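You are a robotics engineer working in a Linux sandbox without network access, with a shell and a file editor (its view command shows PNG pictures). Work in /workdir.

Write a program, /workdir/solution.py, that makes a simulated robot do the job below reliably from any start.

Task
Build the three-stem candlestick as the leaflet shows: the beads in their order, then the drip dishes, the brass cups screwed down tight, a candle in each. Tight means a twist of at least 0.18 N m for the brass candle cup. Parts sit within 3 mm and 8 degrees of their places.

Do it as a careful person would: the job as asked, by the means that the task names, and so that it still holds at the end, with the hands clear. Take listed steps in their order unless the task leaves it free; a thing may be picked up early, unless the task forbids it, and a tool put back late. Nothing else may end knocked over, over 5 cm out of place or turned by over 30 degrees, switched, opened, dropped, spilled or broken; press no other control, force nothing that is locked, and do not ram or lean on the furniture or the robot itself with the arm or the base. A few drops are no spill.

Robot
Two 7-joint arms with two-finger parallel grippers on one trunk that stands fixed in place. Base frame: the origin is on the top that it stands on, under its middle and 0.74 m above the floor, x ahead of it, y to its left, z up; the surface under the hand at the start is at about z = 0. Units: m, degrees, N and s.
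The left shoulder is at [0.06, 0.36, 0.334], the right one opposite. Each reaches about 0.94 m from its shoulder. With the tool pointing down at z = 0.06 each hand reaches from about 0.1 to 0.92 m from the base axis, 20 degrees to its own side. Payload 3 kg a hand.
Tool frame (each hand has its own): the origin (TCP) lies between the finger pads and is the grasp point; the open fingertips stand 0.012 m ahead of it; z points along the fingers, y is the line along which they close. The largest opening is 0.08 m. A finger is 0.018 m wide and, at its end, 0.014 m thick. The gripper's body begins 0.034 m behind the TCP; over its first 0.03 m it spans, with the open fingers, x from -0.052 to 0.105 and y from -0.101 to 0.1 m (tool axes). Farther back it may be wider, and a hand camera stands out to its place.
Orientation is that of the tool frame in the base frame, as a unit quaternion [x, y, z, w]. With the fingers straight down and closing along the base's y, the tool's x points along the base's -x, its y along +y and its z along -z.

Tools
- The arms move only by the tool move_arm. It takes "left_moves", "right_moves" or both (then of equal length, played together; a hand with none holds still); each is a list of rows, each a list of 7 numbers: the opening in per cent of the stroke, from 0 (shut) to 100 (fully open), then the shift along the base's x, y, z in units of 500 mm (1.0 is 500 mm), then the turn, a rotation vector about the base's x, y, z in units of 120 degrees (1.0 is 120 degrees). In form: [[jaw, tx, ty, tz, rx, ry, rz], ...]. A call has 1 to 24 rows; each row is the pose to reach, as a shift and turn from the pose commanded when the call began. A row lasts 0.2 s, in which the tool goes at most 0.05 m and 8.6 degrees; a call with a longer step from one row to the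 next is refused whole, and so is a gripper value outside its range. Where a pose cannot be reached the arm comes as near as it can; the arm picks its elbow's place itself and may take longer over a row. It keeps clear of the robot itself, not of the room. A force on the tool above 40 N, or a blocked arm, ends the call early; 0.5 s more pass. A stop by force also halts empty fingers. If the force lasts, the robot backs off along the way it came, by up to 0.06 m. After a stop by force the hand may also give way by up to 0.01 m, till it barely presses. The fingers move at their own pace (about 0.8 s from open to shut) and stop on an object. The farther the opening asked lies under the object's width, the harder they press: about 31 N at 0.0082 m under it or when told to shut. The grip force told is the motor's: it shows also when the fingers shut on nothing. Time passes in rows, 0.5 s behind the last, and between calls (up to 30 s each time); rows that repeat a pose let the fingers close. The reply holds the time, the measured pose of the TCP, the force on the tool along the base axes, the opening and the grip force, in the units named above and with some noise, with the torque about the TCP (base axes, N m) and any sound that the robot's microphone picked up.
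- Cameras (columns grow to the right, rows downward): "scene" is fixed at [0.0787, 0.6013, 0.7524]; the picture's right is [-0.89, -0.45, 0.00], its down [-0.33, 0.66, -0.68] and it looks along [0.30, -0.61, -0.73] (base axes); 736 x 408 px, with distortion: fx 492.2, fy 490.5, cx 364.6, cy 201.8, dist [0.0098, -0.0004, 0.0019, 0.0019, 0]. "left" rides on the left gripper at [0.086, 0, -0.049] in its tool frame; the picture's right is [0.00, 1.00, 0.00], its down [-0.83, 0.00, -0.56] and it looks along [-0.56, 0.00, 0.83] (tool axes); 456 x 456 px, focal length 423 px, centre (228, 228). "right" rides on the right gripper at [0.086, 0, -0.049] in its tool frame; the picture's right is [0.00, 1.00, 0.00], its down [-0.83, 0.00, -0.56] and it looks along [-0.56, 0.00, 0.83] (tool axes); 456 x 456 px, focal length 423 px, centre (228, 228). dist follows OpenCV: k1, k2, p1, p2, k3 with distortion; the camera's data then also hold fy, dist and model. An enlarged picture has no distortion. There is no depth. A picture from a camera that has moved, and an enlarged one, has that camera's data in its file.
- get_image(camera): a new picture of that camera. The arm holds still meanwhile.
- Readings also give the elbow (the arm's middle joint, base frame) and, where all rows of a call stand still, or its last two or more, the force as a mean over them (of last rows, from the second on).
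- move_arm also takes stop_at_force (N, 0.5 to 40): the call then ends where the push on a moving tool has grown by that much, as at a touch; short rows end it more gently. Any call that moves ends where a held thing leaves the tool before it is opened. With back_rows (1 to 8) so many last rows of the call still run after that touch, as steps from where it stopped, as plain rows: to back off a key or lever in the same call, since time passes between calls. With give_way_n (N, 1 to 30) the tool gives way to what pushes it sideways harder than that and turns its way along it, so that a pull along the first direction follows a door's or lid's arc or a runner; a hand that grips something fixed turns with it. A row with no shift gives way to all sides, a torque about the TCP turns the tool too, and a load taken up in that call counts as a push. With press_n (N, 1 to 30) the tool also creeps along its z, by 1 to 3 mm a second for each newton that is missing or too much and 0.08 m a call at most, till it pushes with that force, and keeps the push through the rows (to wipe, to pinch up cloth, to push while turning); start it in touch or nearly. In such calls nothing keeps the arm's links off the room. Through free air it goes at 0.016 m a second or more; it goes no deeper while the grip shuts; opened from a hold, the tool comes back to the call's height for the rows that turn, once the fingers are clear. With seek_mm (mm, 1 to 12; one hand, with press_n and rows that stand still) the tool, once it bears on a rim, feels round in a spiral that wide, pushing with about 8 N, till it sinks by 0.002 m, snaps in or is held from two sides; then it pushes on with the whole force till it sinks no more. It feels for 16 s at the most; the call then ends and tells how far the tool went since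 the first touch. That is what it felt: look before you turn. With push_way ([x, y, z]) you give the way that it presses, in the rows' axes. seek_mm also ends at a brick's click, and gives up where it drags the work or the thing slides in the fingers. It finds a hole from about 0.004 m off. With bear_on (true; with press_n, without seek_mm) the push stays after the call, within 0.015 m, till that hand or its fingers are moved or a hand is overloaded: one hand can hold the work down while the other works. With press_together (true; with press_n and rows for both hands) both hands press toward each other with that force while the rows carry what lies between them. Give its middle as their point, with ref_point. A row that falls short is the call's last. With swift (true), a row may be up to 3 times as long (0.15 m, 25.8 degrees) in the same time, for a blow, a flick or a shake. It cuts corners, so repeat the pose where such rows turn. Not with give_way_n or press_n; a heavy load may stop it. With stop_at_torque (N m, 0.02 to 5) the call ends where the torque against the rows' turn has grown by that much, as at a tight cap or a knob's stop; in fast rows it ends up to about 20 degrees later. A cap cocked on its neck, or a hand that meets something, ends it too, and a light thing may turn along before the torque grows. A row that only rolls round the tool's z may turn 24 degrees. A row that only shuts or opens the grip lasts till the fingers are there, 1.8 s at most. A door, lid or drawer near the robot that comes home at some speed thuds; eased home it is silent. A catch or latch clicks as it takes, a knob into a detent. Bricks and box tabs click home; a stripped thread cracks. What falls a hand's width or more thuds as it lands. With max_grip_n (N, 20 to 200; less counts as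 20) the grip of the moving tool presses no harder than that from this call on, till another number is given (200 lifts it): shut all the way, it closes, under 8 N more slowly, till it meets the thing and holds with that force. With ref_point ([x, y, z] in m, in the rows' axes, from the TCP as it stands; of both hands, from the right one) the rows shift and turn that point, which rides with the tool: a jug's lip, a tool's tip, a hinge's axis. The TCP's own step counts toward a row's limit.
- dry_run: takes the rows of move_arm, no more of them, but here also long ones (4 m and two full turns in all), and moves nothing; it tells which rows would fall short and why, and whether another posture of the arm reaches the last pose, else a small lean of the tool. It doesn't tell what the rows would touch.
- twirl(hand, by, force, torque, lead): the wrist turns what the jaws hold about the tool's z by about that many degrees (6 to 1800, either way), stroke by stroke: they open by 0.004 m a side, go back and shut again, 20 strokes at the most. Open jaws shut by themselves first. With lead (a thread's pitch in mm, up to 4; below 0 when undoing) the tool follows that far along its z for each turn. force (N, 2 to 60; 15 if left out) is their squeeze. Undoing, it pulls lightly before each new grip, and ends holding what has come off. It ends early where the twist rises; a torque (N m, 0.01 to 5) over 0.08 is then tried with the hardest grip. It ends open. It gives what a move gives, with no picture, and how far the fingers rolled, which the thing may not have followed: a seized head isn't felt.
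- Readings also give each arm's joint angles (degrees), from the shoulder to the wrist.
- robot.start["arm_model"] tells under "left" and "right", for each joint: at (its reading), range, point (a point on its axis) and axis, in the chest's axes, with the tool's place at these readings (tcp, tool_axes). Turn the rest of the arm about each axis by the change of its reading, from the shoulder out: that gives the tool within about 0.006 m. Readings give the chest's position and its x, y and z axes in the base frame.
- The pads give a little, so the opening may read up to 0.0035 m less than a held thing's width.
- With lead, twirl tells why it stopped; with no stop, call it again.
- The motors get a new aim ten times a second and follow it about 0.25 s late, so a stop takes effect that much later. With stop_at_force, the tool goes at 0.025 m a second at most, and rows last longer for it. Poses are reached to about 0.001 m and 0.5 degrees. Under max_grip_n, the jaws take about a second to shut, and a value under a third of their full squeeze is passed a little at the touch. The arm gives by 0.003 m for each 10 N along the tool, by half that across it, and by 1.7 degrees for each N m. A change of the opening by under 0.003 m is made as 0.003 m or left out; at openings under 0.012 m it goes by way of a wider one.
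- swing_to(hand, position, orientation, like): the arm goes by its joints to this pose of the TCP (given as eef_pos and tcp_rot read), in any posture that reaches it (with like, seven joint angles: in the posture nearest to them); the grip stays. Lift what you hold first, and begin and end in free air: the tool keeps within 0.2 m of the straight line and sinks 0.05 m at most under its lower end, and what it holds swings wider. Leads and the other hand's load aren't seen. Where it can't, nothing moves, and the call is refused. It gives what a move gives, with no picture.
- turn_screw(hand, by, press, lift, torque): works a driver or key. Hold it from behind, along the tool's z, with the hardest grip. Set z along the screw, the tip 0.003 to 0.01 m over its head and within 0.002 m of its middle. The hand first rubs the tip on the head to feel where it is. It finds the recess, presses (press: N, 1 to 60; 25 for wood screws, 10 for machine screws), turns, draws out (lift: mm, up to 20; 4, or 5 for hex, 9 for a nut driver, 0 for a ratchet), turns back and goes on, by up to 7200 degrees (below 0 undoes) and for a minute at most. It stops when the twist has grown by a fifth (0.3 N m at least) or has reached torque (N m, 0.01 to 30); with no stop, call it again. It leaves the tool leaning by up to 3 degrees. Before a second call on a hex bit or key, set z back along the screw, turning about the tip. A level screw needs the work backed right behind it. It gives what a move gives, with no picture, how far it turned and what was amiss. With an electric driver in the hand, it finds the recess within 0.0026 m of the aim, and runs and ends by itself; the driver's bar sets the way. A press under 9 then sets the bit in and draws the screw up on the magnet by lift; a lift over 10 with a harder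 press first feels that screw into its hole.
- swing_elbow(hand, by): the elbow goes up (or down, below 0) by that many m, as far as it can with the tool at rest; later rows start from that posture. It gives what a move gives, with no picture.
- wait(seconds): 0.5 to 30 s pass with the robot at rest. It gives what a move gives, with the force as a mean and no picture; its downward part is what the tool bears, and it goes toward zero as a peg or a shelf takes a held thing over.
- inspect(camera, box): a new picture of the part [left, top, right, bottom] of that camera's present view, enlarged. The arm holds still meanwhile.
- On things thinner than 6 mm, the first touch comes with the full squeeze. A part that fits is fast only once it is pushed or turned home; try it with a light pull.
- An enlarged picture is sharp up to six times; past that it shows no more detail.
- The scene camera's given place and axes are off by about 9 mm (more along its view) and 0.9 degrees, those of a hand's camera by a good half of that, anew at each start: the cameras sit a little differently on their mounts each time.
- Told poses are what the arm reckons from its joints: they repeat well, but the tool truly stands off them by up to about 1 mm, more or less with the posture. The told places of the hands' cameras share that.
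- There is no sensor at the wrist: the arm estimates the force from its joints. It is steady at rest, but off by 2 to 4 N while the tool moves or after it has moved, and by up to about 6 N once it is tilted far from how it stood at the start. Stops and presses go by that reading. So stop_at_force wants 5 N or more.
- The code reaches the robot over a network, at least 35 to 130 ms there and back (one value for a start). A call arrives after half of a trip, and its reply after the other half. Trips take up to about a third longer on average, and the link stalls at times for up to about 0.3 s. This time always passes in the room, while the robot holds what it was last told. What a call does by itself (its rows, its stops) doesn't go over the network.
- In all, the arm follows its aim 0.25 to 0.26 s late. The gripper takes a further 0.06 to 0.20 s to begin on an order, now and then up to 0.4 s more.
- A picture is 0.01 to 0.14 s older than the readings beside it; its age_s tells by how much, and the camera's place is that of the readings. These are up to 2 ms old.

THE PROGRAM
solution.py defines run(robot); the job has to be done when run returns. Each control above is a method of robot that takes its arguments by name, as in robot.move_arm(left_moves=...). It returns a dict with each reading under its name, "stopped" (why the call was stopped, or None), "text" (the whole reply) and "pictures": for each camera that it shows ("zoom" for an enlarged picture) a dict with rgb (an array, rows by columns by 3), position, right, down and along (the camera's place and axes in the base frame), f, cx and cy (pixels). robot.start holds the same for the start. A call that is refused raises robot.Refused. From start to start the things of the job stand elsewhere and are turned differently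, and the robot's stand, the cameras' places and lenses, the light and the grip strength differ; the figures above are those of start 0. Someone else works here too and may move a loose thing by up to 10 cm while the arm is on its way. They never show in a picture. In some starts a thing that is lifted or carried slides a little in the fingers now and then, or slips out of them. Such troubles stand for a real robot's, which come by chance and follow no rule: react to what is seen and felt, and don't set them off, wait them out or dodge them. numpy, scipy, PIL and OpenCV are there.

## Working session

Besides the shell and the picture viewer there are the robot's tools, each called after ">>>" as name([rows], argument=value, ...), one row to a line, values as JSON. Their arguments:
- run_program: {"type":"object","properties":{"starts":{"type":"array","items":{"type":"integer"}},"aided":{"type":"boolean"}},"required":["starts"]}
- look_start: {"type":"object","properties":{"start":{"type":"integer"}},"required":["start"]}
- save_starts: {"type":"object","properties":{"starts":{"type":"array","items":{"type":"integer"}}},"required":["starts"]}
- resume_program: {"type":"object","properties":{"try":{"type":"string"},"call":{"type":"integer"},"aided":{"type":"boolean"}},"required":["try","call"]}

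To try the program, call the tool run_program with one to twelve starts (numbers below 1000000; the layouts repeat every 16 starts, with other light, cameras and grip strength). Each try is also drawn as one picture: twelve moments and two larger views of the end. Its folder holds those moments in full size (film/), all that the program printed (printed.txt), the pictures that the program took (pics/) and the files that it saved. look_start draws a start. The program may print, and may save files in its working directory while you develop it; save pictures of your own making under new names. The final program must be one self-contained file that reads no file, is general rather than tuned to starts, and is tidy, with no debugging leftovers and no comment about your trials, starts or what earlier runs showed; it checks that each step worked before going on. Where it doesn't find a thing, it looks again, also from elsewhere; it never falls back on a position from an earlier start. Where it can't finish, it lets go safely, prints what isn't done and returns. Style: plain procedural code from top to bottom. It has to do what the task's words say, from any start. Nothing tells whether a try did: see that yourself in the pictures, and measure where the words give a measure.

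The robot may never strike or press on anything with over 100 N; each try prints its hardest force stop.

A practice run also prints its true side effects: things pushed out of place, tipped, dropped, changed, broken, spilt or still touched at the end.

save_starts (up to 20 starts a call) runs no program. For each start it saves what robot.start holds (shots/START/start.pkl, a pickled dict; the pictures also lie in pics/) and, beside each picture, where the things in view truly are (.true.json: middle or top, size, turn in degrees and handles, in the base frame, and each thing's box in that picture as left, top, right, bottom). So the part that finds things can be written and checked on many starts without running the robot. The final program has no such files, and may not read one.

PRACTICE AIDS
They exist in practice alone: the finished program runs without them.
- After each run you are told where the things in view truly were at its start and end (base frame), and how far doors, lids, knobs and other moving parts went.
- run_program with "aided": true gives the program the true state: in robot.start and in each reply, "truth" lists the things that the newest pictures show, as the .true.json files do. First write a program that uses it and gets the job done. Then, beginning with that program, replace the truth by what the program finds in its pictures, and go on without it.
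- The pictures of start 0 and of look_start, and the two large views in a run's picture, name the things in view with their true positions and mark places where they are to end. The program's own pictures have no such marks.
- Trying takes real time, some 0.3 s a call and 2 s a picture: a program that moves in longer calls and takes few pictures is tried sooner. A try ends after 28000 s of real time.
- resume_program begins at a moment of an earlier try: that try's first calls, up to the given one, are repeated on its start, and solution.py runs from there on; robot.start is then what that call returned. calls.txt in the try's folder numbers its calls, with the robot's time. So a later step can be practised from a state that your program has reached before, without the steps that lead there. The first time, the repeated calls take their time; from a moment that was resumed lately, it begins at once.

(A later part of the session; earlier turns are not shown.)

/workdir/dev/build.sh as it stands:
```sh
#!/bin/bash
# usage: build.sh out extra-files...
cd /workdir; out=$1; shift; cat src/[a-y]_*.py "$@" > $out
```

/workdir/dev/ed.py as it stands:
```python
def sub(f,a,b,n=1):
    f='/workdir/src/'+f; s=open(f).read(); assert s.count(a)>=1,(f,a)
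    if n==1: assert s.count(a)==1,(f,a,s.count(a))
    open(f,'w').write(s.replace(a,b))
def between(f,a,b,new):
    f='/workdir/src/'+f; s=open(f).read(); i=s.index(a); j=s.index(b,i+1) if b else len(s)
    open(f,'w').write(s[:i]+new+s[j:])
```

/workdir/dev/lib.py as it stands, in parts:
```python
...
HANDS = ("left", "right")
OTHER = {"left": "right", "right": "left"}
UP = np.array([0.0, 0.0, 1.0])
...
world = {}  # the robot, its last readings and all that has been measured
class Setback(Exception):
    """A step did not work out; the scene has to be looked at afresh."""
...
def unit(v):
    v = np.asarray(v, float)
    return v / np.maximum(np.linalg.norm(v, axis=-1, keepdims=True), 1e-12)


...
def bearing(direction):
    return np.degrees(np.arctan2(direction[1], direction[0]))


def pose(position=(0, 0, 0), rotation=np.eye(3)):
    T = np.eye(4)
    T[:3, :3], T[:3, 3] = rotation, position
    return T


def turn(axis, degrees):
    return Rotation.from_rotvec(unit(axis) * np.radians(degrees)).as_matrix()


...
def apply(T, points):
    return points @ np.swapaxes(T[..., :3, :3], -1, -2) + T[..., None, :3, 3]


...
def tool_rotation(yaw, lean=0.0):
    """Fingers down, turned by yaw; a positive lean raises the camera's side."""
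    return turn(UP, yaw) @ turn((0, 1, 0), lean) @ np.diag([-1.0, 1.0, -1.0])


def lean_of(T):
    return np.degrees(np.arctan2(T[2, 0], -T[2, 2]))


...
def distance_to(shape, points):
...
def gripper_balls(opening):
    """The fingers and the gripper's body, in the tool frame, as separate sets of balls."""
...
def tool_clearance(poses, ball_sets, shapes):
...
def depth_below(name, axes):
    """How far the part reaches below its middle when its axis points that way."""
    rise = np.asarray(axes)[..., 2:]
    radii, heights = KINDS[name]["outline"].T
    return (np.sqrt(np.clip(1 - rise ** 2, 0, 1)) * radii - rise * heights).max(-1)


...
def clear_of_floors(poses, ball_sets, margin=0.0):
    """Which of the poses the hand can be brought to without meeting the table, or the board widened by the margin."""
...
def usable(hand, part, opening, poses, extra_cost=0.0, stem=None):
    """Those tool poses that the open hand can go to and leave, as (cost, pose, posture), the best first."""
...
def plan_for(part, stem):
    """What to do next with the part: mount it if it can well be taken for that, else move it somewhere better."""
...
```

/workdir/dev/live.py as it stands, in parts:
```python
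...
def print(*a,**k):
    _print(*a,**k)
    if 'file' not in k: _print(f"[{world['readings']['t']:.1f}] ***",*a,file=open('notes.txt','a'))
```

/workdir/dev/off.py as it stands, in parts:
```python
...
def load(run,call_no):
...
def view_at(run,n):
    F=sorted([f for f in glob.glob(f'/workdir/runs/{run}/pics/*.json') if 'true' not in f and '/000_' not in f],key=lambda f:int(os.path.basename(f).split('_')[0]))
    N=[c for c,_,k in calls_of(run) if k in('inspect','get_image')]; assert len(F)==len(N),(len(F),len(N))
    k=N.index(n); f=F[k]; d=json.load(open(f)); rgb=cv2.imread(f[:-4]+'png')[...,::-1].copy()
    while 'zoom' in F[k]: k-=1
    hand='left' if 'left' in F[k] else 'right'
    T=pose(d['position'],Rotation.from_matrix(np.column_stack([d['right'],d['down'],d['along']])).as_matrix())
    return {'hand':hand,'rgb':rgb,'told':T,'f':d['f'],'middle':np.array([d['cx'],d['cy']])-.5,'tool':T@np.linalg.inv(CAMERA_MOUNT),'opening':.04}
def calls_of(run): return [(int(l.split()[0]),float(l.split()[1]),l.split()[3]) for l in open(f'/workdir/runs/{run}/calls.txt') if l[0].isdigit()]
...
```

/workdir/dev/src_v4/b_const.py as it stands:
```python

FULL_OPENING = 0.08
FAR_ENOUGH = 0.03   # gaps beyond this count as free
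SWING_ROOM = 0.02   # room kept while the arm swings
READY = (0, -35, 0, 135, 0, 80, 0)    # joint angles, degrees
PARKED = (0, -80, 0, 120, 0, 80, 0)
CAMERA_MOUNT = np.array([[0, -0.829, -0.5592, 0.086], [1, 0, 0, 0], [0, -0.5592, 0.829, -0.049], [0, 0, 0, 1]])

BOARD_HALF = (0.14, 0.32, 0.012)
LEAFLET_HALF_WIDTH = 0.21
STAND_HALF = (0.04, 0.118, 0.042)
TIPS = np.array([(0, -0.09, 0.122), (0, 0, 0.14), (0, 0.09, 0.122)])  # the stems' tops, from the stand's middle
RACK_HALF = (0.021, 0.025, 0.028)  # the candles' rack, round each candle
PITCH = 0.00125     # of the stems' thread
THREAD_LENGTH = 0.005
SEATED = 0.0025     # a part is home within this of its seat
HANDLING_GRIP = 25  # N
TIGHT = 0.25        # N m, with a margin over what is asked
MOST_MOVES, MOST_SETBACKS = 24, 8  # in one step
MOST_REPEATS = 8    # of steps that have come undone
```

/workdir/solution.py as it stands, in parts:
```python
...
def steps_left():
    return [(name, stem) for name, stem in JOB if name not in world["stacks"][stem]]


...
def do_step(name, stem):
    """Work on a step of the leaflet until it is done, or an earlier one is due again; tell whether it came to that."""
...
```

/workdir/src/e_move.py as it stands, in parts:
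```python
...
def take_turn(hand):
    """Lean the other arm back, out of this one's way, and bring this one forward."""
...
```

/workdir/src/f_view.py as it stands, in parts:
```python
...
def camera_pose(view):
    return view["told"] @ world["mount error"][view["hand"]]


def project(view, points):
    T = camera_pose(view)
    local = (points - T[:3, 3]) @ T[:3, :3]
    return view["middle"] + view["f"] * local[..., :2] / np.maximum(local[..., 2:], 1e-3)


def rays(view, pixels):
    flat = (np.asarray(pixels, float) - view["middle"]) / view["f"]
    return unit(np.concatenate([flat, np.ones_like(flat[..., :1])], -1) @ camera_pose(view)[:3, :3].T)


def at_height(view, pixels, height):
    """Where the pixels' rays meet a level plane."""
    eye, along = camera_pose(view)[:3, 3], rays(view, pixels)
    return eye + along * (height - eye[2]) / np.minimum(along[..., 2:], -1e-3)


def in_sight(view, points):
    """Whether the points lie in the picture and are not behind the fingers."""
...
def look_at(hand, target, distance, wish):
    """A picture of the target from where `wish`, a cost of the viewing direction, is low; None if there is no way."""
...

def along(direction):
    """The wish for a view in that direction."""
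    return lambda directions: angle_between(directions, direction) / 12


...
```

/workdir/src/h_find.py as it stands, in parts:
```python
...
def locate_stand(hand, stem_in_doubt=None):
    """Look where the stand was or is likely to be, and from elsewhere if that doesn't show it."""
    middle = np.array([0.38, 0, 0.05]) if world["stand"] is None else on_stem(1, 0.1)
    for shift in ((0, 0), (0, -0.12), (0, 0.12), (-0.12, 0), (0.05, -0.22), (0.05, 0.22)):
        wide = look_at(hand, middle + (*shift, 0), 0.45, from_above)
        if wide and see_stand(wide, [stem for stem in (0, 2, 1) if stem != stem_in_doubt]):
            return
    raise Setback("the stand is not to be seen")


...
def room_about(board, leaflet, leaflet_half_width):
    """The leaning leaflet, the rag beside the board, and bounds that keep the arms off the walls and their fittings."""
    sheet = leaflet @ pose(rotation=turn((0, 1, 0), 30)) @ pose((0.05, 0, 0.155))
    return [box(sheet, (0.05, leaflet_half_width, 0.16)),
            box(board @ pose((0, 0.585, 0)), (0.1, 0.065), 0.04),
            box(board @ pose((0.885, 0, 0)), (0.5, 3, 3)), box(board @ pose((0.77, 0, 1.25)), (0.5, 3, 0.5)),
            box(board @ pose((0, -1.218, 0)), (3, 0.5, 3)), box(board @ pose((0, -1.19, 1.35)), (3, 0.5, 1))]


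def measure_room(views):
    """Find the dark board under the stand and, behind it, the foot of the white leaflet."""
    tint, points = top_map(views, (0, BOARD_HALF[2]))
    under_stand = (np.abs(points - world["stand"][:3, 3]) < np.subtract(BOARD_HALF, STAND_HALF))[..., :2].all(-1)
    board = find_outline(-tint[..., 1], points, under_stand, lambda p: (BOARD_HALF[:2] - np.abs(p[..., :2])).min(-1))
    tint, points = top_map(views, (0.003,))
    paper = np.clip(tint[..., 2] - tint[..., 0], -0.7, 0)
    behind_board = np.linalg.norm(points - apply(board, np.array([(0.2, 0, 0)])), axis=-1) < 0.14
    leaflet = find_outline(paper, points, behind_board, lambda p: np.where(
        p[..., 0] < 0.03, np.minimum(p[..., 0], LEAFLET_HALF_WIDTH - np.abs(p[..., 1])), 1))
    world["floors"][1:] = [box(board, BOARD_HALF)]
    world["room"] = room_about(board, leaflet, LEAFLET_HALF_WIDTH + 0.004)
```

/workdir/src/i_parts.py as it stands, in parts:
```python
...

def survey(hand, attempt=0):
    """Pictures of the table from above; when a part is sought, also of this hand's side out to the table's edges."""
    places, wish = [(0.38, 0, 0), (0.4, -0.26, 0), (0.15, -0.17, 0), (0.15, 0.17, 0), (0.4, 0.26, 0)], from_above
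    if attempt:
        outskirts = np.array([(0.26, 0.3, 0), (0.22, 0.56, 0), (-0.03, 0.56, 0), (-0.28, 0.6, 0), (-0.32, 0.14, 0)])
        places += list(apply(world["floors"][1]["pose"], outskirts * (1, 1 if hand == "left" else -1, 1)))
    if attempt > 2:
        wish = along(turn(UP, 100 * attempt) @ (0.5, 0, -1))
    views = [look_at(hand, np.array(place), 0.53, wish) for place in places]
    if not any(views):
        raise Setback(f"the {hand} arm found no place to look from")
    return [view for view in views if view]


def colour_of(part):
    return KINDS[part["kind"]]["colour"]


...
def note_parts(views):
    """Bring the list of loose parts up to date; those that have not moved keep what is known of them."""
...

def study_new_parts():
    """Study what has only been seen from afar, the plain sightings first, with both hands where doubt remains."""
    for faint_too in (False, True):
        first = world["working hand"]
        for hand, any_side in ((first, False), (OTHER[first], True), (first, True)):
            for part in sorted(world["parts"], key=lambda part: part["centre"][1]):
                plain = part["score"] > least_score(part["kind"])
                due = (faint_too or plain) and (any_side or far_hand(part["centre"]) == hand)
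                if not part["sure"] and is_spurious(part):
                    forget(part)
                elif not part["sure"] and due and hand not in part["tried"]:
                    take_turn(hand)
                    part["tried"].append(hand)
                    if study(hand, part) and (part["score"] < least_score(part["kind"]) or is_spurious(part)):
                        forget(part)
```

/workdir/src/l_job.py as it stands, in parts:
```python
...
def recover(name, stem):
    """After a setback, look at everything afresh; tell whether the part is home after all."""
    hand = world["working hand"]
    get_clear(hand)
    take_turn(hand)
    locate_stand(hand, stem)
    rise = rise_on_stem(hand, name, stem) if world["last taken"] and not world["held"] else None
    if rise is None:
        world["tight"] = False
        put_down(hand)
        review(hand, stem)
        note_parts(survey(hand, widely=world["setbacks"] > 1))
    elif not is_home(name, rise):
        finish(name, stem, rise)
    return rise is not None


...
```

```bash
cd /workdir && cat > /tmp/e2.py <<'E'
exec(open('/workdir/dev/ed.py').read())
between('i_parts.py','def survey(','def colour_of','''def survey(hand, farther_places=(), direction=-UP):
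    """Pictures of the middle of the table, and of any farther places."""
    places = [(0.38, 0, 0), (0.4, -0.26, 0), (0.15, -0.17, 0), (0.15, 0.17, 0), (0.4, 0.26, 0), *farther_places]
    views = [look_at(hand, np.array(place), 0.53, looking(direction)) for place in places]
    if not any(views):
        raise Setback(f"the {hand} arm found no place to look from")
    return [view for view in views if view]


''')
sub('f_view.py','def along(direction):','def looking(direction):')
sub('h_find.py','0.45, from_above)','0.45, looking(-UP))')
open('/workdir/src/i_parts.py','a').write('''

def search(name):
    """If no such part is known, look for one out to the table's edges; after more setbacks, from other sides."""
    persistent = world["setbacks"] > 1
    direction = turn(UP, 100 * world["setbacks"]) @ (0.5 * persistent, 0, -1)
    for hand in (world["working hand"], OTHER[world["working hand"]]):
        if not any(part["kind"] == name and (part["sure"] or not persistent) for part in world["parts"]):
            outskirts = apply(world["floors"][1]["pose"], OUTSKIRTS * (1, 1 if hand == "left" else -1, 1))
            take_turn(hand)
            note_parts(survey(hand, outskirts, direction))
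            study_new_parts()
''')
sub('b_const.py','LEAFLET_HALF_WIDTH','''OUTSKIRTS = np.array([(-0.32, 0.14, 0), (0.26, 0.3, 0), (0.22, 0.56, 0), (-0.03, 0.56, 0), (-0.28, 0.6, 0)])  # from it
LEAFLET_HALF_WIDTH''')
sub('l_job.py','''    study_new_parts()
    part, plan = next_move''','''    study_new_parts()
    search(name)
    part, plan = next_move''')
sub('l_job.py','note_parts(survey(hand, widely=world["setbacks"] > 1))','note_parts(survey(hand))')
E
python3 /tmp/e2.py; python3 - <<'E'
s=open('/workdir/src/b_const.py').read()
s=s.replace('''OUTSKIRTS = np.array([(-0.32, 0.14, 0), (0.26, 0.3, 0), (0.22, 0.56, 0), (-0.03, 0.56, 0), (-0.28, 0.6, 0)])  # from it
''','''# Places on the table's left half, from the board's middle, about which a stray part is looked for.
OUTSKIRTS = np.array([(-0.32, 0.14, 0), (0.26, 0.3, 0), (0.22, 0.56, 0), (-0.03, 0.56, 0), (-0.28, 0.6, 0)])
''')
open('/workdir/src/b_const.py','w').write(s)
E
dev/final.sh /tmp/f.py; python3 /tmp/lint.py /tmp/f.py; awk 'length>120' /tmp/f.py; cat runs/054_start89/printed.txt; tail -5 runs/054_start89/calls.txt; cat runs/054_start92/printed.txt; grep -n twirl runs/054_start92/calls.txt
```

```text
unused top {'run'}
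blue for stem 1: the left arm was stopped on its way: stopped (left hand): the held thing left the tool; the commanded pose is now the measured one
blue for stem 3: no blue part is to be found within reach
blue for stem 3: no blue part is to be found within reach
blue for stem 3: no blue part is to be found within reach
blue for stem 3: no blue part is to be found within reach
blue for stem 3: no blue part is to be found within reach
blue for stem 3: no blue part is to be found within reach
blue for stem 3: no blue part is to be found within reach
blue for stem 3: no blue part is to be found within reach
blue for stem 3: no blue part is to be found within reach
not done: blue on stem 3
not done: yellow on stem 2
not done: orange on stem 2
not done: dish on stem 1
not done: dish on stem 3
not done: dish on stem 2
not done: cup on stem 1
not done: cup on stem 3
not done: cup on stem 2
not done: candle on stem 1
not done: candle on stem 3
not done: candle on stem 2
786 1111.0 s wait
787 1111.1 s get_image
788 1127.7 s wait
789 1133.3 s move_arm
790 1137.2 s move_arm
dish for stem 2: no dish part is to be found within reach
cup for stem 1: the stem is not as it was left
cup for stem 1: the left arm was stopped on its way: stopped (left hand): the held thing left the tool; the commanded pose is now the measured one
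the dish has come off stem 1
dish for stem 1: the left arm found no way
cup for stem 2: no cup part is to be found within reach
cup for stem 2: no cup part is to be found within reach
cup for stem 2: no cup part is to be found within reach
cup for stem 2: no cup part is to be found within reach
cup for stem 2: no cup part is to be found within reach
cup for stem 2: no cup part is to be found within reach
cup for stem 2: no cup part is to be found within reach
cup for stem 2: no cup part is to be found within reach
cup for stem 2: no cup part is to be found within reach
not done: cup on stem 2
not done: candle on stem 1
not done: candle on stem 3
not done: candle on stem 2
1003:1003 1438.7 s twirl
1004:1004 1476.2 s twirl
1069:1069 1620.4 s twirl
1070:1070 1658.3 s twirl
```

```bash
cd /workdir && cat > /tmp/p89.py <<'E'

_gb=get_bearings
def get_bearings():
    world['stacks']=[['green','blue'],['purple'],['green']]
    _gb()
_build=build
def build():
    for _ in range(2): do_step(*steps_left()[0])
E
dev/build.sh solution.py dev/note.py dev/live.py /tmp/p89.py
```

```text
(no output)
```

>>> resume_program(try="054_start89", call=790, aided=true)

```text
start 89: the program ran to its end; ended at 2626 s after 861 calls; force stops 0; side effects: none; picture: runs/059_start89/film.png
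truly, at the start (base frame, m): green barrel bead middle [0.56, 0.254, 0.017], turned 179.0 degrees; blue round bead middle [0.359, -0.261, 0.028], turned -163.0 degrees; purple spindle bead middle [0.375, 0.14, 0.028], turned -90.0 degrees; yellow drum bead middle [0.487, -0.295, 0.027], turned -114.0 degrees; orange disc bead middle [0.375, 0.22, 0.023], turned -90.0 degrees; green barrel bead middle [0.475, -0.079, 0.029], turned -76.0 degrees; blue round bead middle [0.482, 0.084, 0.028], turned -154.0 degrees; drip dish middle [0.279, -0.073, 0.02], turned -103.0 degrees; red candle middle [0.28, -0.225, 0.053], turned -90.0 degrees; red candle middle [0.28, -0.275, 0.053], turned -90.0 degrees; red candle middle [0.28, -0.325, 0.053], turned -90.0 degrees; brass candle cup middle [0.27, 0.062, 0.026], turned -63.0 degrees; brass candle cup middle [0.326, 0.295, 0.014], turned -37.0 degrees; brass candle cup middle [0.311, 0.228, 0.026], turned 3.0 degrees; candlestick leaflet middle [0.639, -0.068, 0.133], turned -92.0 degrees; orange t-shirt middle [0.364, 0.532, 0.032], its own corners (two of the hem, then the upper outer ends) [[0.359, 0.611, 0.001], [0.369, 0.539, 0.001], [0.266, 0.482, 0.001], [0.441, 0.587, 0.001]], the middle of its top edge [0.342, 0.448, 0.005], 21% lying open
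truly, at the end (base frame, m): green barrel bead middle [0.385, 0.04, 0.059], turned 118.0 degrees; blue round bead middle [0.376, -0.754, 0.016], turned 16.0 degrees; drip dish middle [0.217, -0.179, 0.02], turned -76.0 degrees; purple spindle bead middle [0.384, -0.05, 0.058], turned -50.0 degrees; yellow drum bead middle [0.487, -0.295, 0.027], turned -114.0 degrees; orange disc bead middle [0.375, 0.22, 0.023], turned -90.0 degrees; green barrel bead middle [0.385, -0.141, 0.059], turned -126.0 degrees; blue round bead middle [0.385, -0.14, 0.092], turned 116.0 degrees; drip dish middle [0.279, -0.073, 0.02], turned -103.0 degrees; red candle middle [0.28, -0.225, 0.053], turned -90.0 degrees; red candle middle [0.28, -0.275, 0.053], turned -90.0 degrees; red candle middle [0.28, -0.325, 0.053], turned -90.0 degrees; brass candle cup middle [0.272, 0.063, 0.026], turned 23.0 degrees; brass candle cup middle [0.326, 0.295, 0.014], turned -37.0 degrees; brass candle cup middle [0.311, 0.225, 0.026], turned -87.0 degrees
blue for stem 3: no blue part is to be found within reach
blue for stem 3: no blue part is to be found within reach
blue for stem 3: no blue part is to be found within reach
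blue for stem 3: no blue part is to be found within reach
blue for stem 3: no blue part is to be found within reach
blue for stem 3: no blue part is to be found within reach
blue for stem 3: no blue part is to be found within reach
blue for stem 3: no blue part is to be found within reach
blue for stem 3: no blue part is to be found within reach
blue for stem 3: no blue part is to be found within reach
blue for stem 3: no blue part is to be found within reach
blue for stem 3: no blue part is to be found within reach
blue for stem 3: no blue part is to be found within reach
blue for stem 3: no blue part is to be found within reach
blue for stem 3: no blue part is to be found within reach
blue for stem 3: no blue part is to be found within reach
blue for stem 3: no blue part is to be found within reach
blue for stem 3: no blue part is to be found within reach
not done: blue on stem 3
not done: yellow on stem 2
not done: orange on stem 2
not done: dish on stem 1
not done: dish on stem 3
not done: dish on stem 2
not done: cup on stem 1
not done: cup on stem 3
not done: cup on stem 2
not done: candle on stem 1
not done: candle on stem 3
not done: candle on stem 2
```

```bash
cd /workdir && grep -v crown runs/059_start89/notes.txt | cut -c1-200 | sed -n 1,140p | grep -v "off truth" | tail -75
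```

```text
   [1256.5] end 0.646 0.0794999971985817 0.38510000705718994
   [1256.5] study right cup [0.2712, 0.0622, 0.0254] [-0.3939, 0.9191, 0.0] 0.7409 True
   [1261.1] study right orange [0.3741, 0.2201, 0.023] [0.0, 0.0, 1.0] 0.8208 False
   [1266.9] study right orange [0.374, 0.2196, 0.023] [0.0, 0.0, 1.0] 0.7472 True
   [1270.1] study right cup [0.3104, 0.2247, 0.0254] [0.9993, 0.0363, 0.0] 0.3688 False
   [1275.8] end 0.5672 0.060600001364946365 0.4341000020503998
   [1275.8] study right cup [0.3103, 0.2243, 0.0254] [-0.9982, -0.0599, -0.0] 0.5743 True
   [1278.3] NEWPOS 112 orange t-shirt [0.364, 0.532, 0.032] None None
   [1280.6] end 0.3121 0.042500000447034836 0.07559999823570251
   [1280.6] study right cup [0.3253, 0.2945, 0.0134] [-0.8137, 0.5812, -0.0] 0.5244 False
   [1287.7] end 0.3134 0.0568000003695488 0.07450000196695328
   [1287.7] end -0.5752 0.5597000122070312 0.019099999219179153
   [1287.7] study right cup [0.3249, 0.2944, 0.0134] [-0.8128, 0.5826, -0.0] 0.5893 True
   [1303.5] study left candle [0.2795, -0.3255, 0.053] [0.0, 0.0, 1.0] 0.4822 False
   [1309.6] study left candle [0.2796, -0.3253, 0.053] [0.0, 0.0, 1.0] 0.4892 True
   [1313.7] study left yellow [0.4864, -0.2952, 0.027] [0.0, 0.0, 1.0] 1.009 False
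   [1319.3] study left yellow [0.4864, -0.2953, 0.027] [0.0, 0.0, 1.0] 0.926 True
   [1324.0] study left candle [0.2795, -0.2753, 0.053] [0.0, 0.0, 1.0] 0.4655 False
   [1330.6] study left candle [0.2795, -0.2751, 0.053] [0.0, 0.0, 1.0] 0.4823 True
   [1334.1] study left candle [0.2793, -0.2254, 0.053] [0.0, 0.0, 1.0] 0.4946 False
   [1339.9] study left candle [0.2796, -0.2254, 0.053] [0.0, 0.0, 1.0] 0.4851 True
   [1343.2] study left dish [0.2172, -0.1804, 0.02] [0.0, 0.0, 1.0] 0.9837 False
   [1348.9] study left dish [0.2166, -0.1793, 0.02] [0.0, 0.0, 1.0] 0.9463 True
   [1352.5] study left dish [0.2784, -0.0735, 0.02] [0.0, 0.0, 1.0] 0.913 False
   [1357.7] study left dish [0.2785, -0.0735, 0.02] [0.0, 0.0, 1.0] 0.9873 True
   [1372.5] study right dish [0.1742, 0.1241, 0.008] [0.0, 0.0, 1.0] 0.9453 False
   [1378.0] study right dish [0.1742, 0.124, 0.008] [0.0, 0.0, 1.0] 0.9246 True
   [1378.0] == advance blue 2 call 183
   [1465.7] study right blue [0.3758, -0.7536, 0.016] [0.0, 0.0, 1.0] 0.6415 False
   [1471.5] study right blue [0.376, -0.7536, 0.016] [0.0, 0.0, 1.0] 0.5681 True
[1471.5] *** blue for stem 3: no blue part is to be found within reach
   [1471.5] == recover blue 2 call 235
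   [1509.4] == advance blue 2 call 259
   [1538.6] study right blue [0.3758, -0.7539, 0.018] [-0.162, -0.1642, 0.973] 0.3804 False
   [1545.0] study right blue [0.376, -0.7533, 0.016] [0.0, 0.0, 1.0] 0.567 True
[1545.0] *** blue for stem 3: no blue part is to be found within reach
   [1545.0] == recover blue 2 call 274
   [1579.6] == advance blue 2 call 297
   [1607.6] study right blue [0.3757, -0.7541, 0.018] [-0.16, -0.1645, 0.9733] 0.3732 False
   [1613.9] study right blue [0.376, -0.7535, 0.016] [0.0, 0.0, 1.0] 0.5533 True
[1613.9] *** blue for stem 3: no blue part is to be found within reach
   [1613.9] == recover blue 2 call 312
   [1647.1] == advance blue 2 call 335
   [1675.6] study right blue [0.3764, -0.751, 0.0185] [-0.0658, -0.2965, 0.9528] 0.3757 False
   [1681.9] study right blue [0.376, -0.7538, 0.016] [0.0, 0.0, 1.0] 0.5629 True
[1681.9] *** blue for stem 3: no blue part is to be found within reach
   [1681.9] == recover blue 2 call 350
   [1715.6] == advance blue 2 call 373
   [1744.2] study right blue [0.3753, -0.7539, 0.018] [-0.1567, -0.1694, 0.973] 0.3827 False
   [1750.5] study right blue [0.3756, -0.7534, 0.016] [0.0, 0.0, 1.0] 0.5405 True
[1750.5] *** blue for stem 3: no blue part is to be found within reach
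   [1750.5] == recover blue 2 call 388
   [1784.0] == advance blue 2 call 411
   [1811.5] study right blue [0.3754, -0.754, 0.018] [-0.1582, -0.1653, 0.9735] 0.371 False
   [1817.8] study right blue [0.3757, -0.7536, 0.016] [0.0, 0.0, 1.0] 0.5499 True
[1817.8] *** blue for stem 3: no blue part is to be found within reach
   [1817.8] == recover blue 2 call 426
   [1850.8] == advance blue 2 call 449
   [1878.9] study right blue [0.3755, -0.7536, 0.018] [-0.1607, -0.1668, 0.9728] 0.3788 False
   [1885.3] study right blue [0.3758, -0.7537, 0.016] [0.0, 0.0, 1.0] 0.5663 True
[1885.3] *** blue for stem 3: no blue part is to be found within reach
   [1885.3] == recover blue 2 call 464
   [1918.7] == advance blue 2 call 487
   [1946.9] study right blue [0.3756, -0.7539, 0.0179] [-0.1602, -0.142, 0.9768] 0.3929 False
   [1953.2] study right blue [0.3759, -0.7536, 0.016] [0.0, 0.0, 1.0] 0.5675 True
[1953.2] *** blue for stem 3: no blue part is to be found within reach
   [1953.2] == recover blue 2 call 502
   [1986.7] == advance blue 2 call 525
   [2015.0] study right blue [0.3755, -0.7539, 0.018] [-0.1602, -0.1685, 0.9726] 0.3862 False
   [2021.3] study right blue [0.3758, -0.7535, 0.016] [0.0, 0.0, 1.0] 0.5599 True
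[2021.3] *** blue for stem 3: no blue part is to be found within reach
   [2021.3] == advance blue 2 call 540
   [2050.2] study right blue [0.3757, -0.7532, 0.016] [0.0, 0.0, 1.0] 0.6299 False
   [2056.0] study right blue [0.3758, -0.7532, 0.016] [0.0, 0.0, 1.0] 0.5365 True
[2056.0] *** blue for stem 3: no blue part is to be found within reach
```

```bash
cd /workdir && dev/build.sh dev/lib.py dev/note.py && cat > /tmp/t.py <<'E'
exec(open('/workdir/dev/off.py').read())
print(load('059_start89',236))
P=[p for p in world['parts'] if p['kind']=='blue'][0]; P['sure']=True; print(P)
print(world['floors'][1]['pose'])
for r in world['room']: print(r['pose'][:3,3],r['half'],distance_to(r,P['centre']))
turns = np.array([tool_rotation(yaw, lean) for yaw in range(0, 360, 4) for lean in range(-36, 53, 4)])
poses=np.array([pose(P['centre'],R)@pose((0,0,-.0045)) for R in turns])
b=gripper_balls(.054)
g=np.array([tool_clearance(poses,[x],world['room']) for x in b]).T
ok=clear_of_floors(poses,b)
i=np.argsort(-np.where(ok,g.min(1),-1))[:10]
for k in i: print(bearing(poses[k,:3,0]),lean_of(poses[k]),g[k])
for h in HANDS:
    print(h,[ (round(c,1),np.degrees(q).round()) for c,T,q in usable(h,P,.054,poses)[:3]])
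E
python3 /tmp/t.py
```

```text
('recover', 'blue', 2)
{'kind': 'blue', 'centre': array([ 0.376, -0.754,  0.016]), 'axis': array([0., 0., 1.]), 'score': np.float64(0.5681000593567109), 'sure': True, 'tried': []}
[[ 1.     0.     0.     0.352]
 [ 0.     1.     0.    -0.05 ]
 [ 0.     0.     1.     0.   ]
 [ 0.     0.     0.     1.   ]]
[ 0.661 -0.07   0.109] [0.05  0.214 0.16 ] 0.4986761795841007
[0.352 0.535 0.   ] [0.06  0.025] 1.1888493485095688
[ 1.237 -0.05   0.   ] [0.5 3.  3. ] 0.36103313865019127
[ 1.122 -0.05   1.25 ] [0.5 3.  0.5] 0.7741371359869413
[ 0.352 -1.268  0.   ] [3.  0.5 3. ] 0.014373509231406678
[ 0.352 -1.24   1.35 ] [3.  0.5 1. ] 0.3340000000000001
88.00000000000003 -31.999999999999993 [ 0.     0.012 -0.009  0.024]
92.00000000000001 -31.999999999999993 [ 0.     0.012 -0.009  0.024]
84.0 -31.999999999999993 [-0.002  0.005 -0.01   0.019]
95.99999999999997 -31.999999999999993 [-0.002  0.005 -0.01   0.019]
99.99999999999997 -31.999999999999993 [-0.005 -0.002 -0.011  0.013]
80.00000000000001 -31.999999999999993 [-0.005 -0.002 -0.011  0.013]
-92.00000000000001 52.0 [ 0.     0.026 -0.012  0.03 ]
-88.00000000000001 52.0 [ 0.     0.026 -0.012  0.03 ]
104.0 -31.999999999999993 [-0.008 -0.009 -0.012  0.006]
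76.0 -31.999999999999993 [-0.008 -0.009 -0.012  0.006]
left []
right []
```

```bash
cd /workdir && cat > /tmp/t.py <<'E'
exec(open('/workdir/dev/off.py').read())
print(load('059_start89',236))
N=[c for c,t,k in calls_of('059_start89') if k=='get_image' and 1460<t<1472]
C=calls_of('059_start89'); print(C[:2],N)
import glob
ims=[]
for n in N:
    v=view_at('059_start89',n); im=cv2.resize(v['rgb'][...,::-1],None,fx=2,fy=2)
    for y,col in ((-.765,(0,0,255)),(-.775,(0,255,0)),(-.785,(255,0,0))):
        for p in project(v,np.array([(x,y,0) for x in np.arange(.25,.5,.01)])): cv2.circle(im,tuple(int(u) for u in p*2+.5),2,col,-1)
    ims.append(im)
cv2.imwrite('view/a.png',np.hstack(ims))
E
python3 /tmp/t.py
```

```text
('recover', 'blue', 2)
[(1, 1.2, 'move_arm'), (2, 3.0, 'move_arm')] [1019, 1024]Traceback (most recent call last):
  File "/tmp/t.py", line 8, in <module>
    v=view_at('059_start89',n); im=cv2.resize(v['rgb'][...,::-1],None,fx=2,fy=2)
  File "<string>", line 23, in view_at
AssertionError: (303, 592)
```

View /workdir/view/a.png

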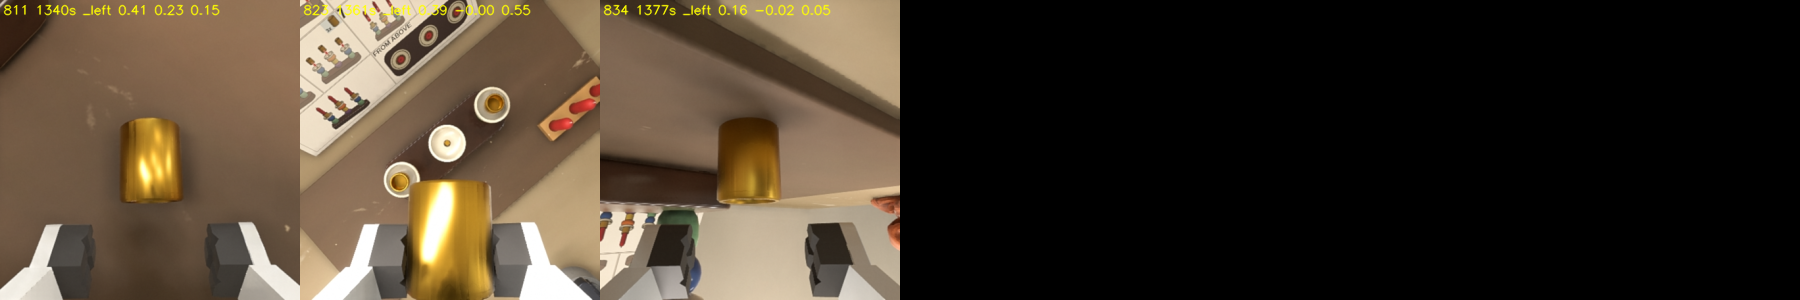

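```bash
cd /workdir && python3 - <<'E'
s=open('dev/off.py').read()
s=s.replace("; assert len(F)==len(N),(len(F),len(N))","; N=N[-len(F):]")
open('dev/off.py','w').write(s)
E
python3 /tmp/t.py
```

```text
('recover', 'blue', 2)
[(1, 1.2, 'move_arm'), (2, 3.0, 'move_arm')] [1019, 1024]
```

View /workdir/view/a.png

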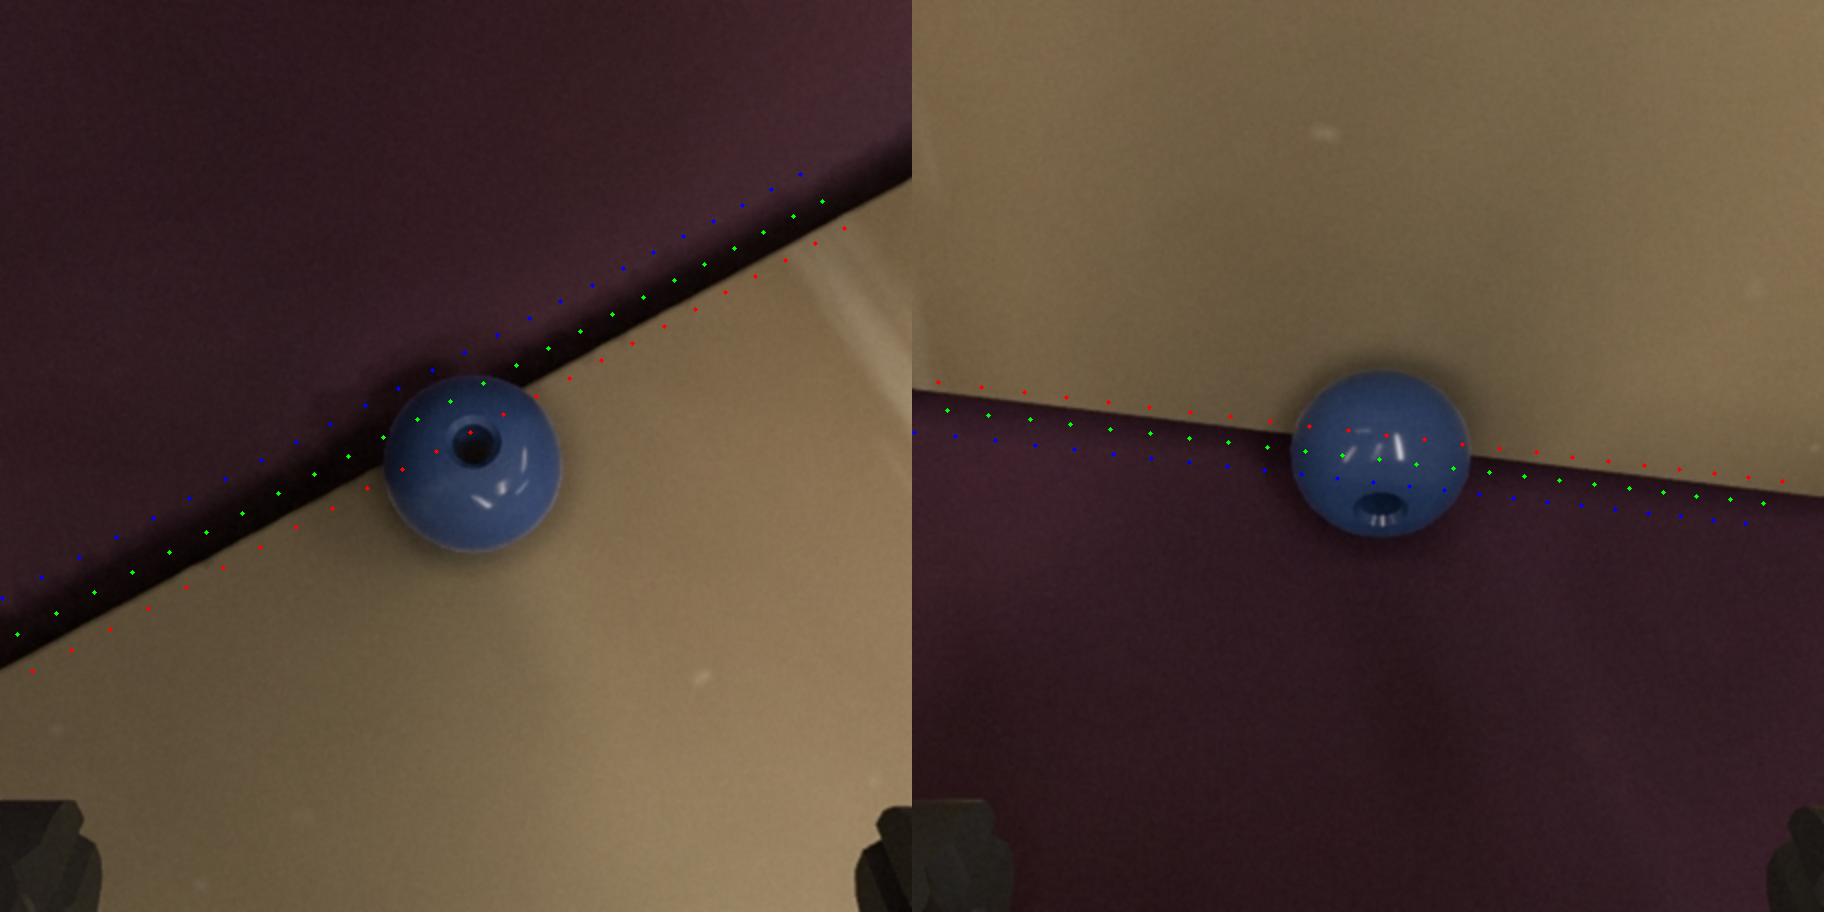

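```bash
cd /workdir && cat > /tmp/t.py <<'E'
exec(open('/workdir/dev/off.py').read())
print(load('059_start89',236))
N=[c for c,t,k in calls_of('059_start89') if k=='get_image' and t>1115]
ims=[];V=[]
corner=np.array([(.75,-.78,0.0),(.75,-.78,.1)])
for n in N:
    v=view_at('059_start89',n)
    if in_sight(v,corner).any() and all(np.linalg.norm(v['told'][:3,3]-w['told'][:3,3])>.03 for w in V):
        V.append(v); print(n,v['told'][:3,3],project(v,corner))
        im=cv2.resize(np.clip(v['rgb'][...,::-1]*1.8,0,255).astype(np.uint8),None,fx=2,fy=2,interpolation=cv2.INTER_CUBIC)
        for x,y,col in ((.752,-.78,(0,0,255)),(.762,-.79,(0,255,0))):
            for p in project(v,np.array([(x,y,z) for z in np.arange(0,.3,.02)])): cv2.circle(im,tuple(int(u) for u in p*2+.5),2,col,-1)
        ims.append(im)
cv2.imwrite('view/a.png',np.hstack(ims[:2]))
E
python3 /tmp/t.py
```

```text
('recover', 'blue', 2)
841 [0.428 0.202 0.343] [[453.025 383.847]
 [470.55  433.746]]
1005 [ 0.572 -0.61   0.53 ] [[ 66.049 112.492]
 [ 26.538  86.251]]
```

View /workdir/view/a.png

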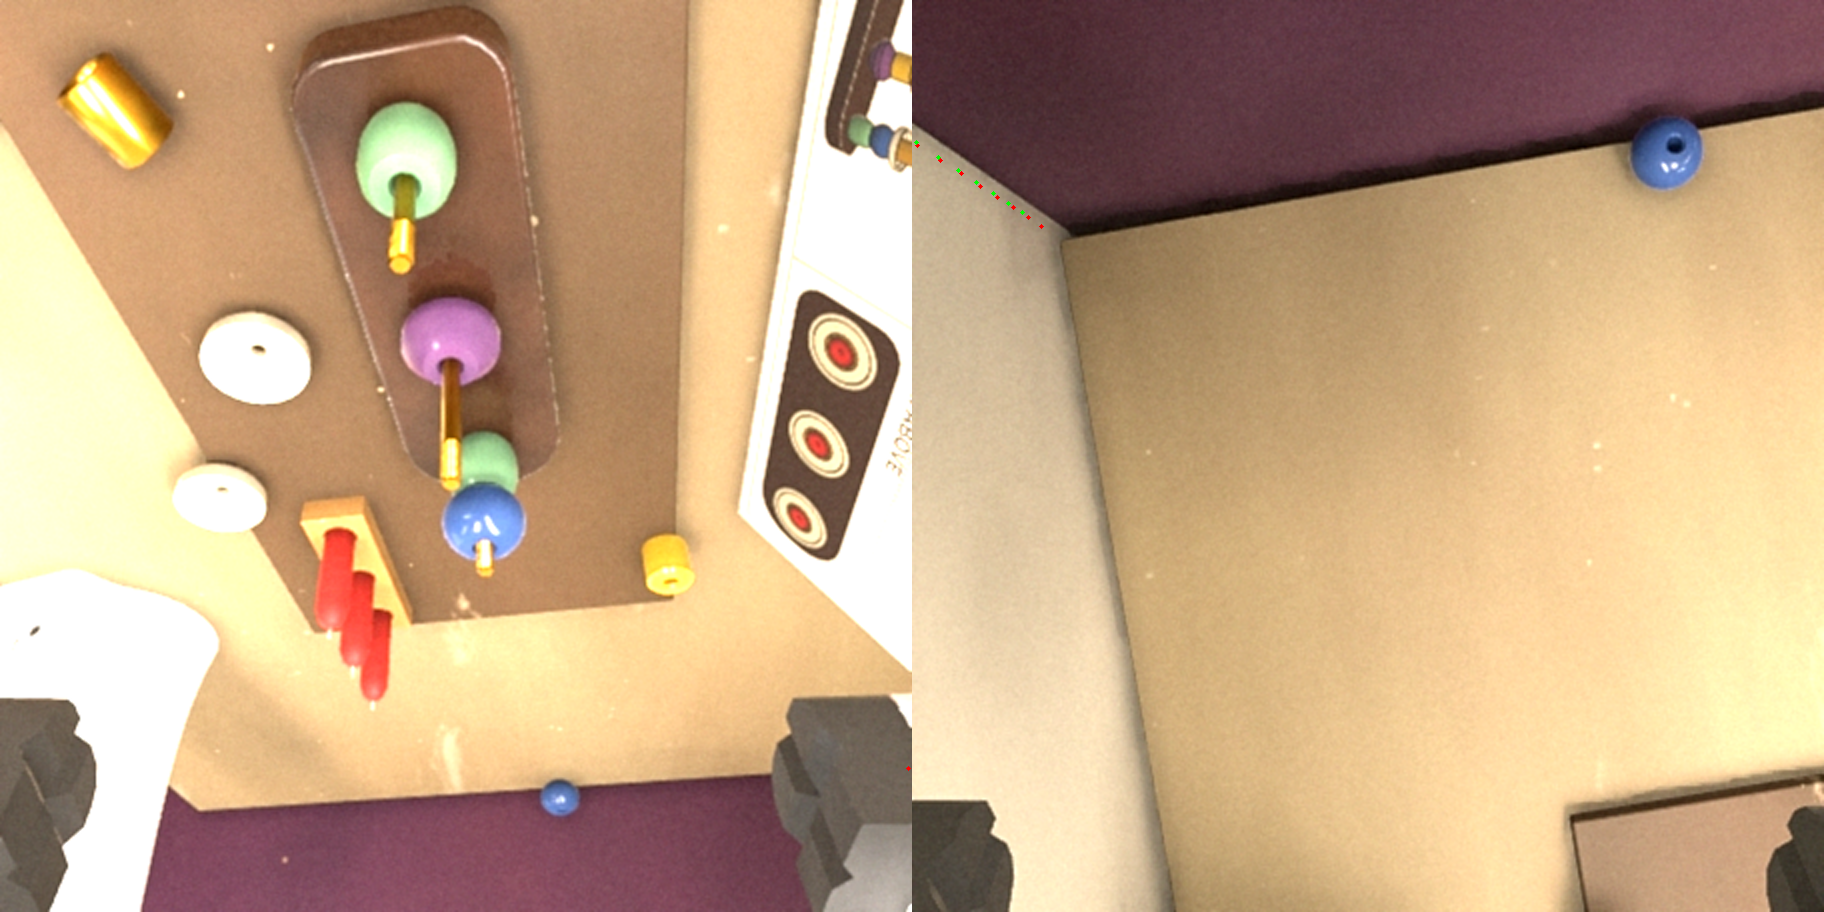

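```bash
cd /workdir && cat > /tmp/t.py <<'E'
exec(open('/workdir/dev/off.py').read())
load('059_start89',236)
v=view_at('059_start89',1005); e=camera_pose(v)[:3,3]
px=lambda u,w:np.array([(u-912)/2-.25,w/2-.25])
print('table corner',at_height(v,px(1063,241),0),'front edge',at_height(v,px(1170,900),0),'right edge',at_height(v,px(1800,111),0))
for p in ((1072,235),(990,178),(914,126)):
    r=rays(v,px(*p))
    print([ (e+r*(x-e[0])/r[0]).round(4) for x in (.742,.747,.752,.762)])
E
python3 /tmp/t.py
```

```text
table corner [ 0.741 -0.769  0.   ] front edge [ 0.746 -0.357  0.   ] right edge [ 0.284 -0.769  0.   ]
[array([ 0.742, -0.779, -0.024]), array([ 0.747, -0.784, -0.041]), array([ 0.752, -0.789, -0.057]), array([ 0.762, -0.798, -0.089])]
[array([ 0.742, -0.779,  0.091]), array([ 0.747, -0.784,  0.078]), array([ 0.752, -0.789,  0.066]), array([ 0.762, -0.799,  0.041])]
[array([ 0.742, -0.779,  0.162]), array([ 0.747, -0.783,  0.151]), array([ 0.752, -0.788,  0.141]), array([ 0.762, -0.798,  0.119])]
```

```bash
cd /workdir && sed -i 's/pose((0, -1.218, 0))/pose((0, -1.227, 0))/; s/pose((0.885, 0, 0))/pose((0.888, 0, 0))/' src/h_find.py && dev/build.sh dev/lib.py dev/note.py && cat > /tmp/t.py <<'E'
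exec(open('/workdir/dev/off.py').read())
print(load('059_start89',235))
board=world['floors'][1]['pose']
world['room']=[world['room'][0]]+room_about(board,np.eye(4),.2)[1:]
P=[p for p in world['parts'] if p['kind']=='blue'][0]; P['sure']=True
def tryit(kind,c,a):
    P.update(kind=kind,axis=unit(a)); P['centre']=np.array([*c,depth_below(kind,unit(a))])
    t=time.time(); pl=plan_for(P,2)
    print(kind,P['centre'],a,pl and (pl['hand'],round(pl['cost'],1),round(pl['picks'][0][0],1),round(lean_of(pl['picks'][0][1])),np.degrees(pl['picks'][0][2]).round()),round(time.time()-t,1))
tryit('blue',(.376,-.7536),UP)
tryit('blue',(.376,-.7575),UP)
tryit('blue',(.376,-.7575),(1,0,0))
tryit('blue',(.2,-.7575),(1,0.2,0))
tryit('yellow',(.376,-.763),(1,0,0))
tryit('cup',(.5,-.764),(1,0,0))
tryit('green',(.6,-.76),(1,0,0))
tryit('blue',(.722,-.5),(0,1,0))
tryit('blue',(.722,-.5),UP)
tryit('cup',(.729,.3),(0,1,0))
tryit('candle',(.733,.35),(0,1,0))
tryit('candle',(.4,-.767),(1,0,0))
tryit('dish',(.4,-.75),UP)
tryit('blue',(.0,-.65),UP)
tryit('blue',(.1,.62),(1,0,0))
E
python3 /tmp/t.py
```

```text
('recover', 'blue', 2)
blue [ 0.376 -0.754  0.016] [0. 0. 1.] ('right', np.float64(9.0), np.float64(2.9), -36, array([ 15.,  42., -49., 150.,  13., -14.,  57.])) 6.0
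blue [ 0.376 -0.757  0.016] [0. 0. 1.] ('right', np.float64(10.7), np.float64(4.6), -36, array([ 14.,  42., -49., 149.,  13., -14.,  57.])) 6.1
blue [ 0.376 -0.757  0.021] (1, 0, 0) None 8.0
blue [ 0.2   -0.757  0.021] (1, 0.2, 0) ('right', np.float64(8.6), np.float64(8.1), -32, array([ 16.,  46., -59., 148., 142.,  16., -77.])) 7.8Traceback (most recent call last):
  File "/tmp/t.py", line 14, in <module>
    tryit('yellow',(.376,-.763),(1,0,0))
    ~~~~~^^^^^^^^^^^^^^^^^^^^^^^^^^^^^^^
  File "/tmp/t.py", line 8, in tryit
    t=time.time(); pl=plan_for(P,2)
                      ~~~~~~~~^^^^^
  File "<string>", line 1536, in plan_for
  File "<string>", line 1387, in mountings
  File "<string>", line 1377, in release_height
  File "<string>", line 404, in seat
ValueError: 'yellow' is not in list
```

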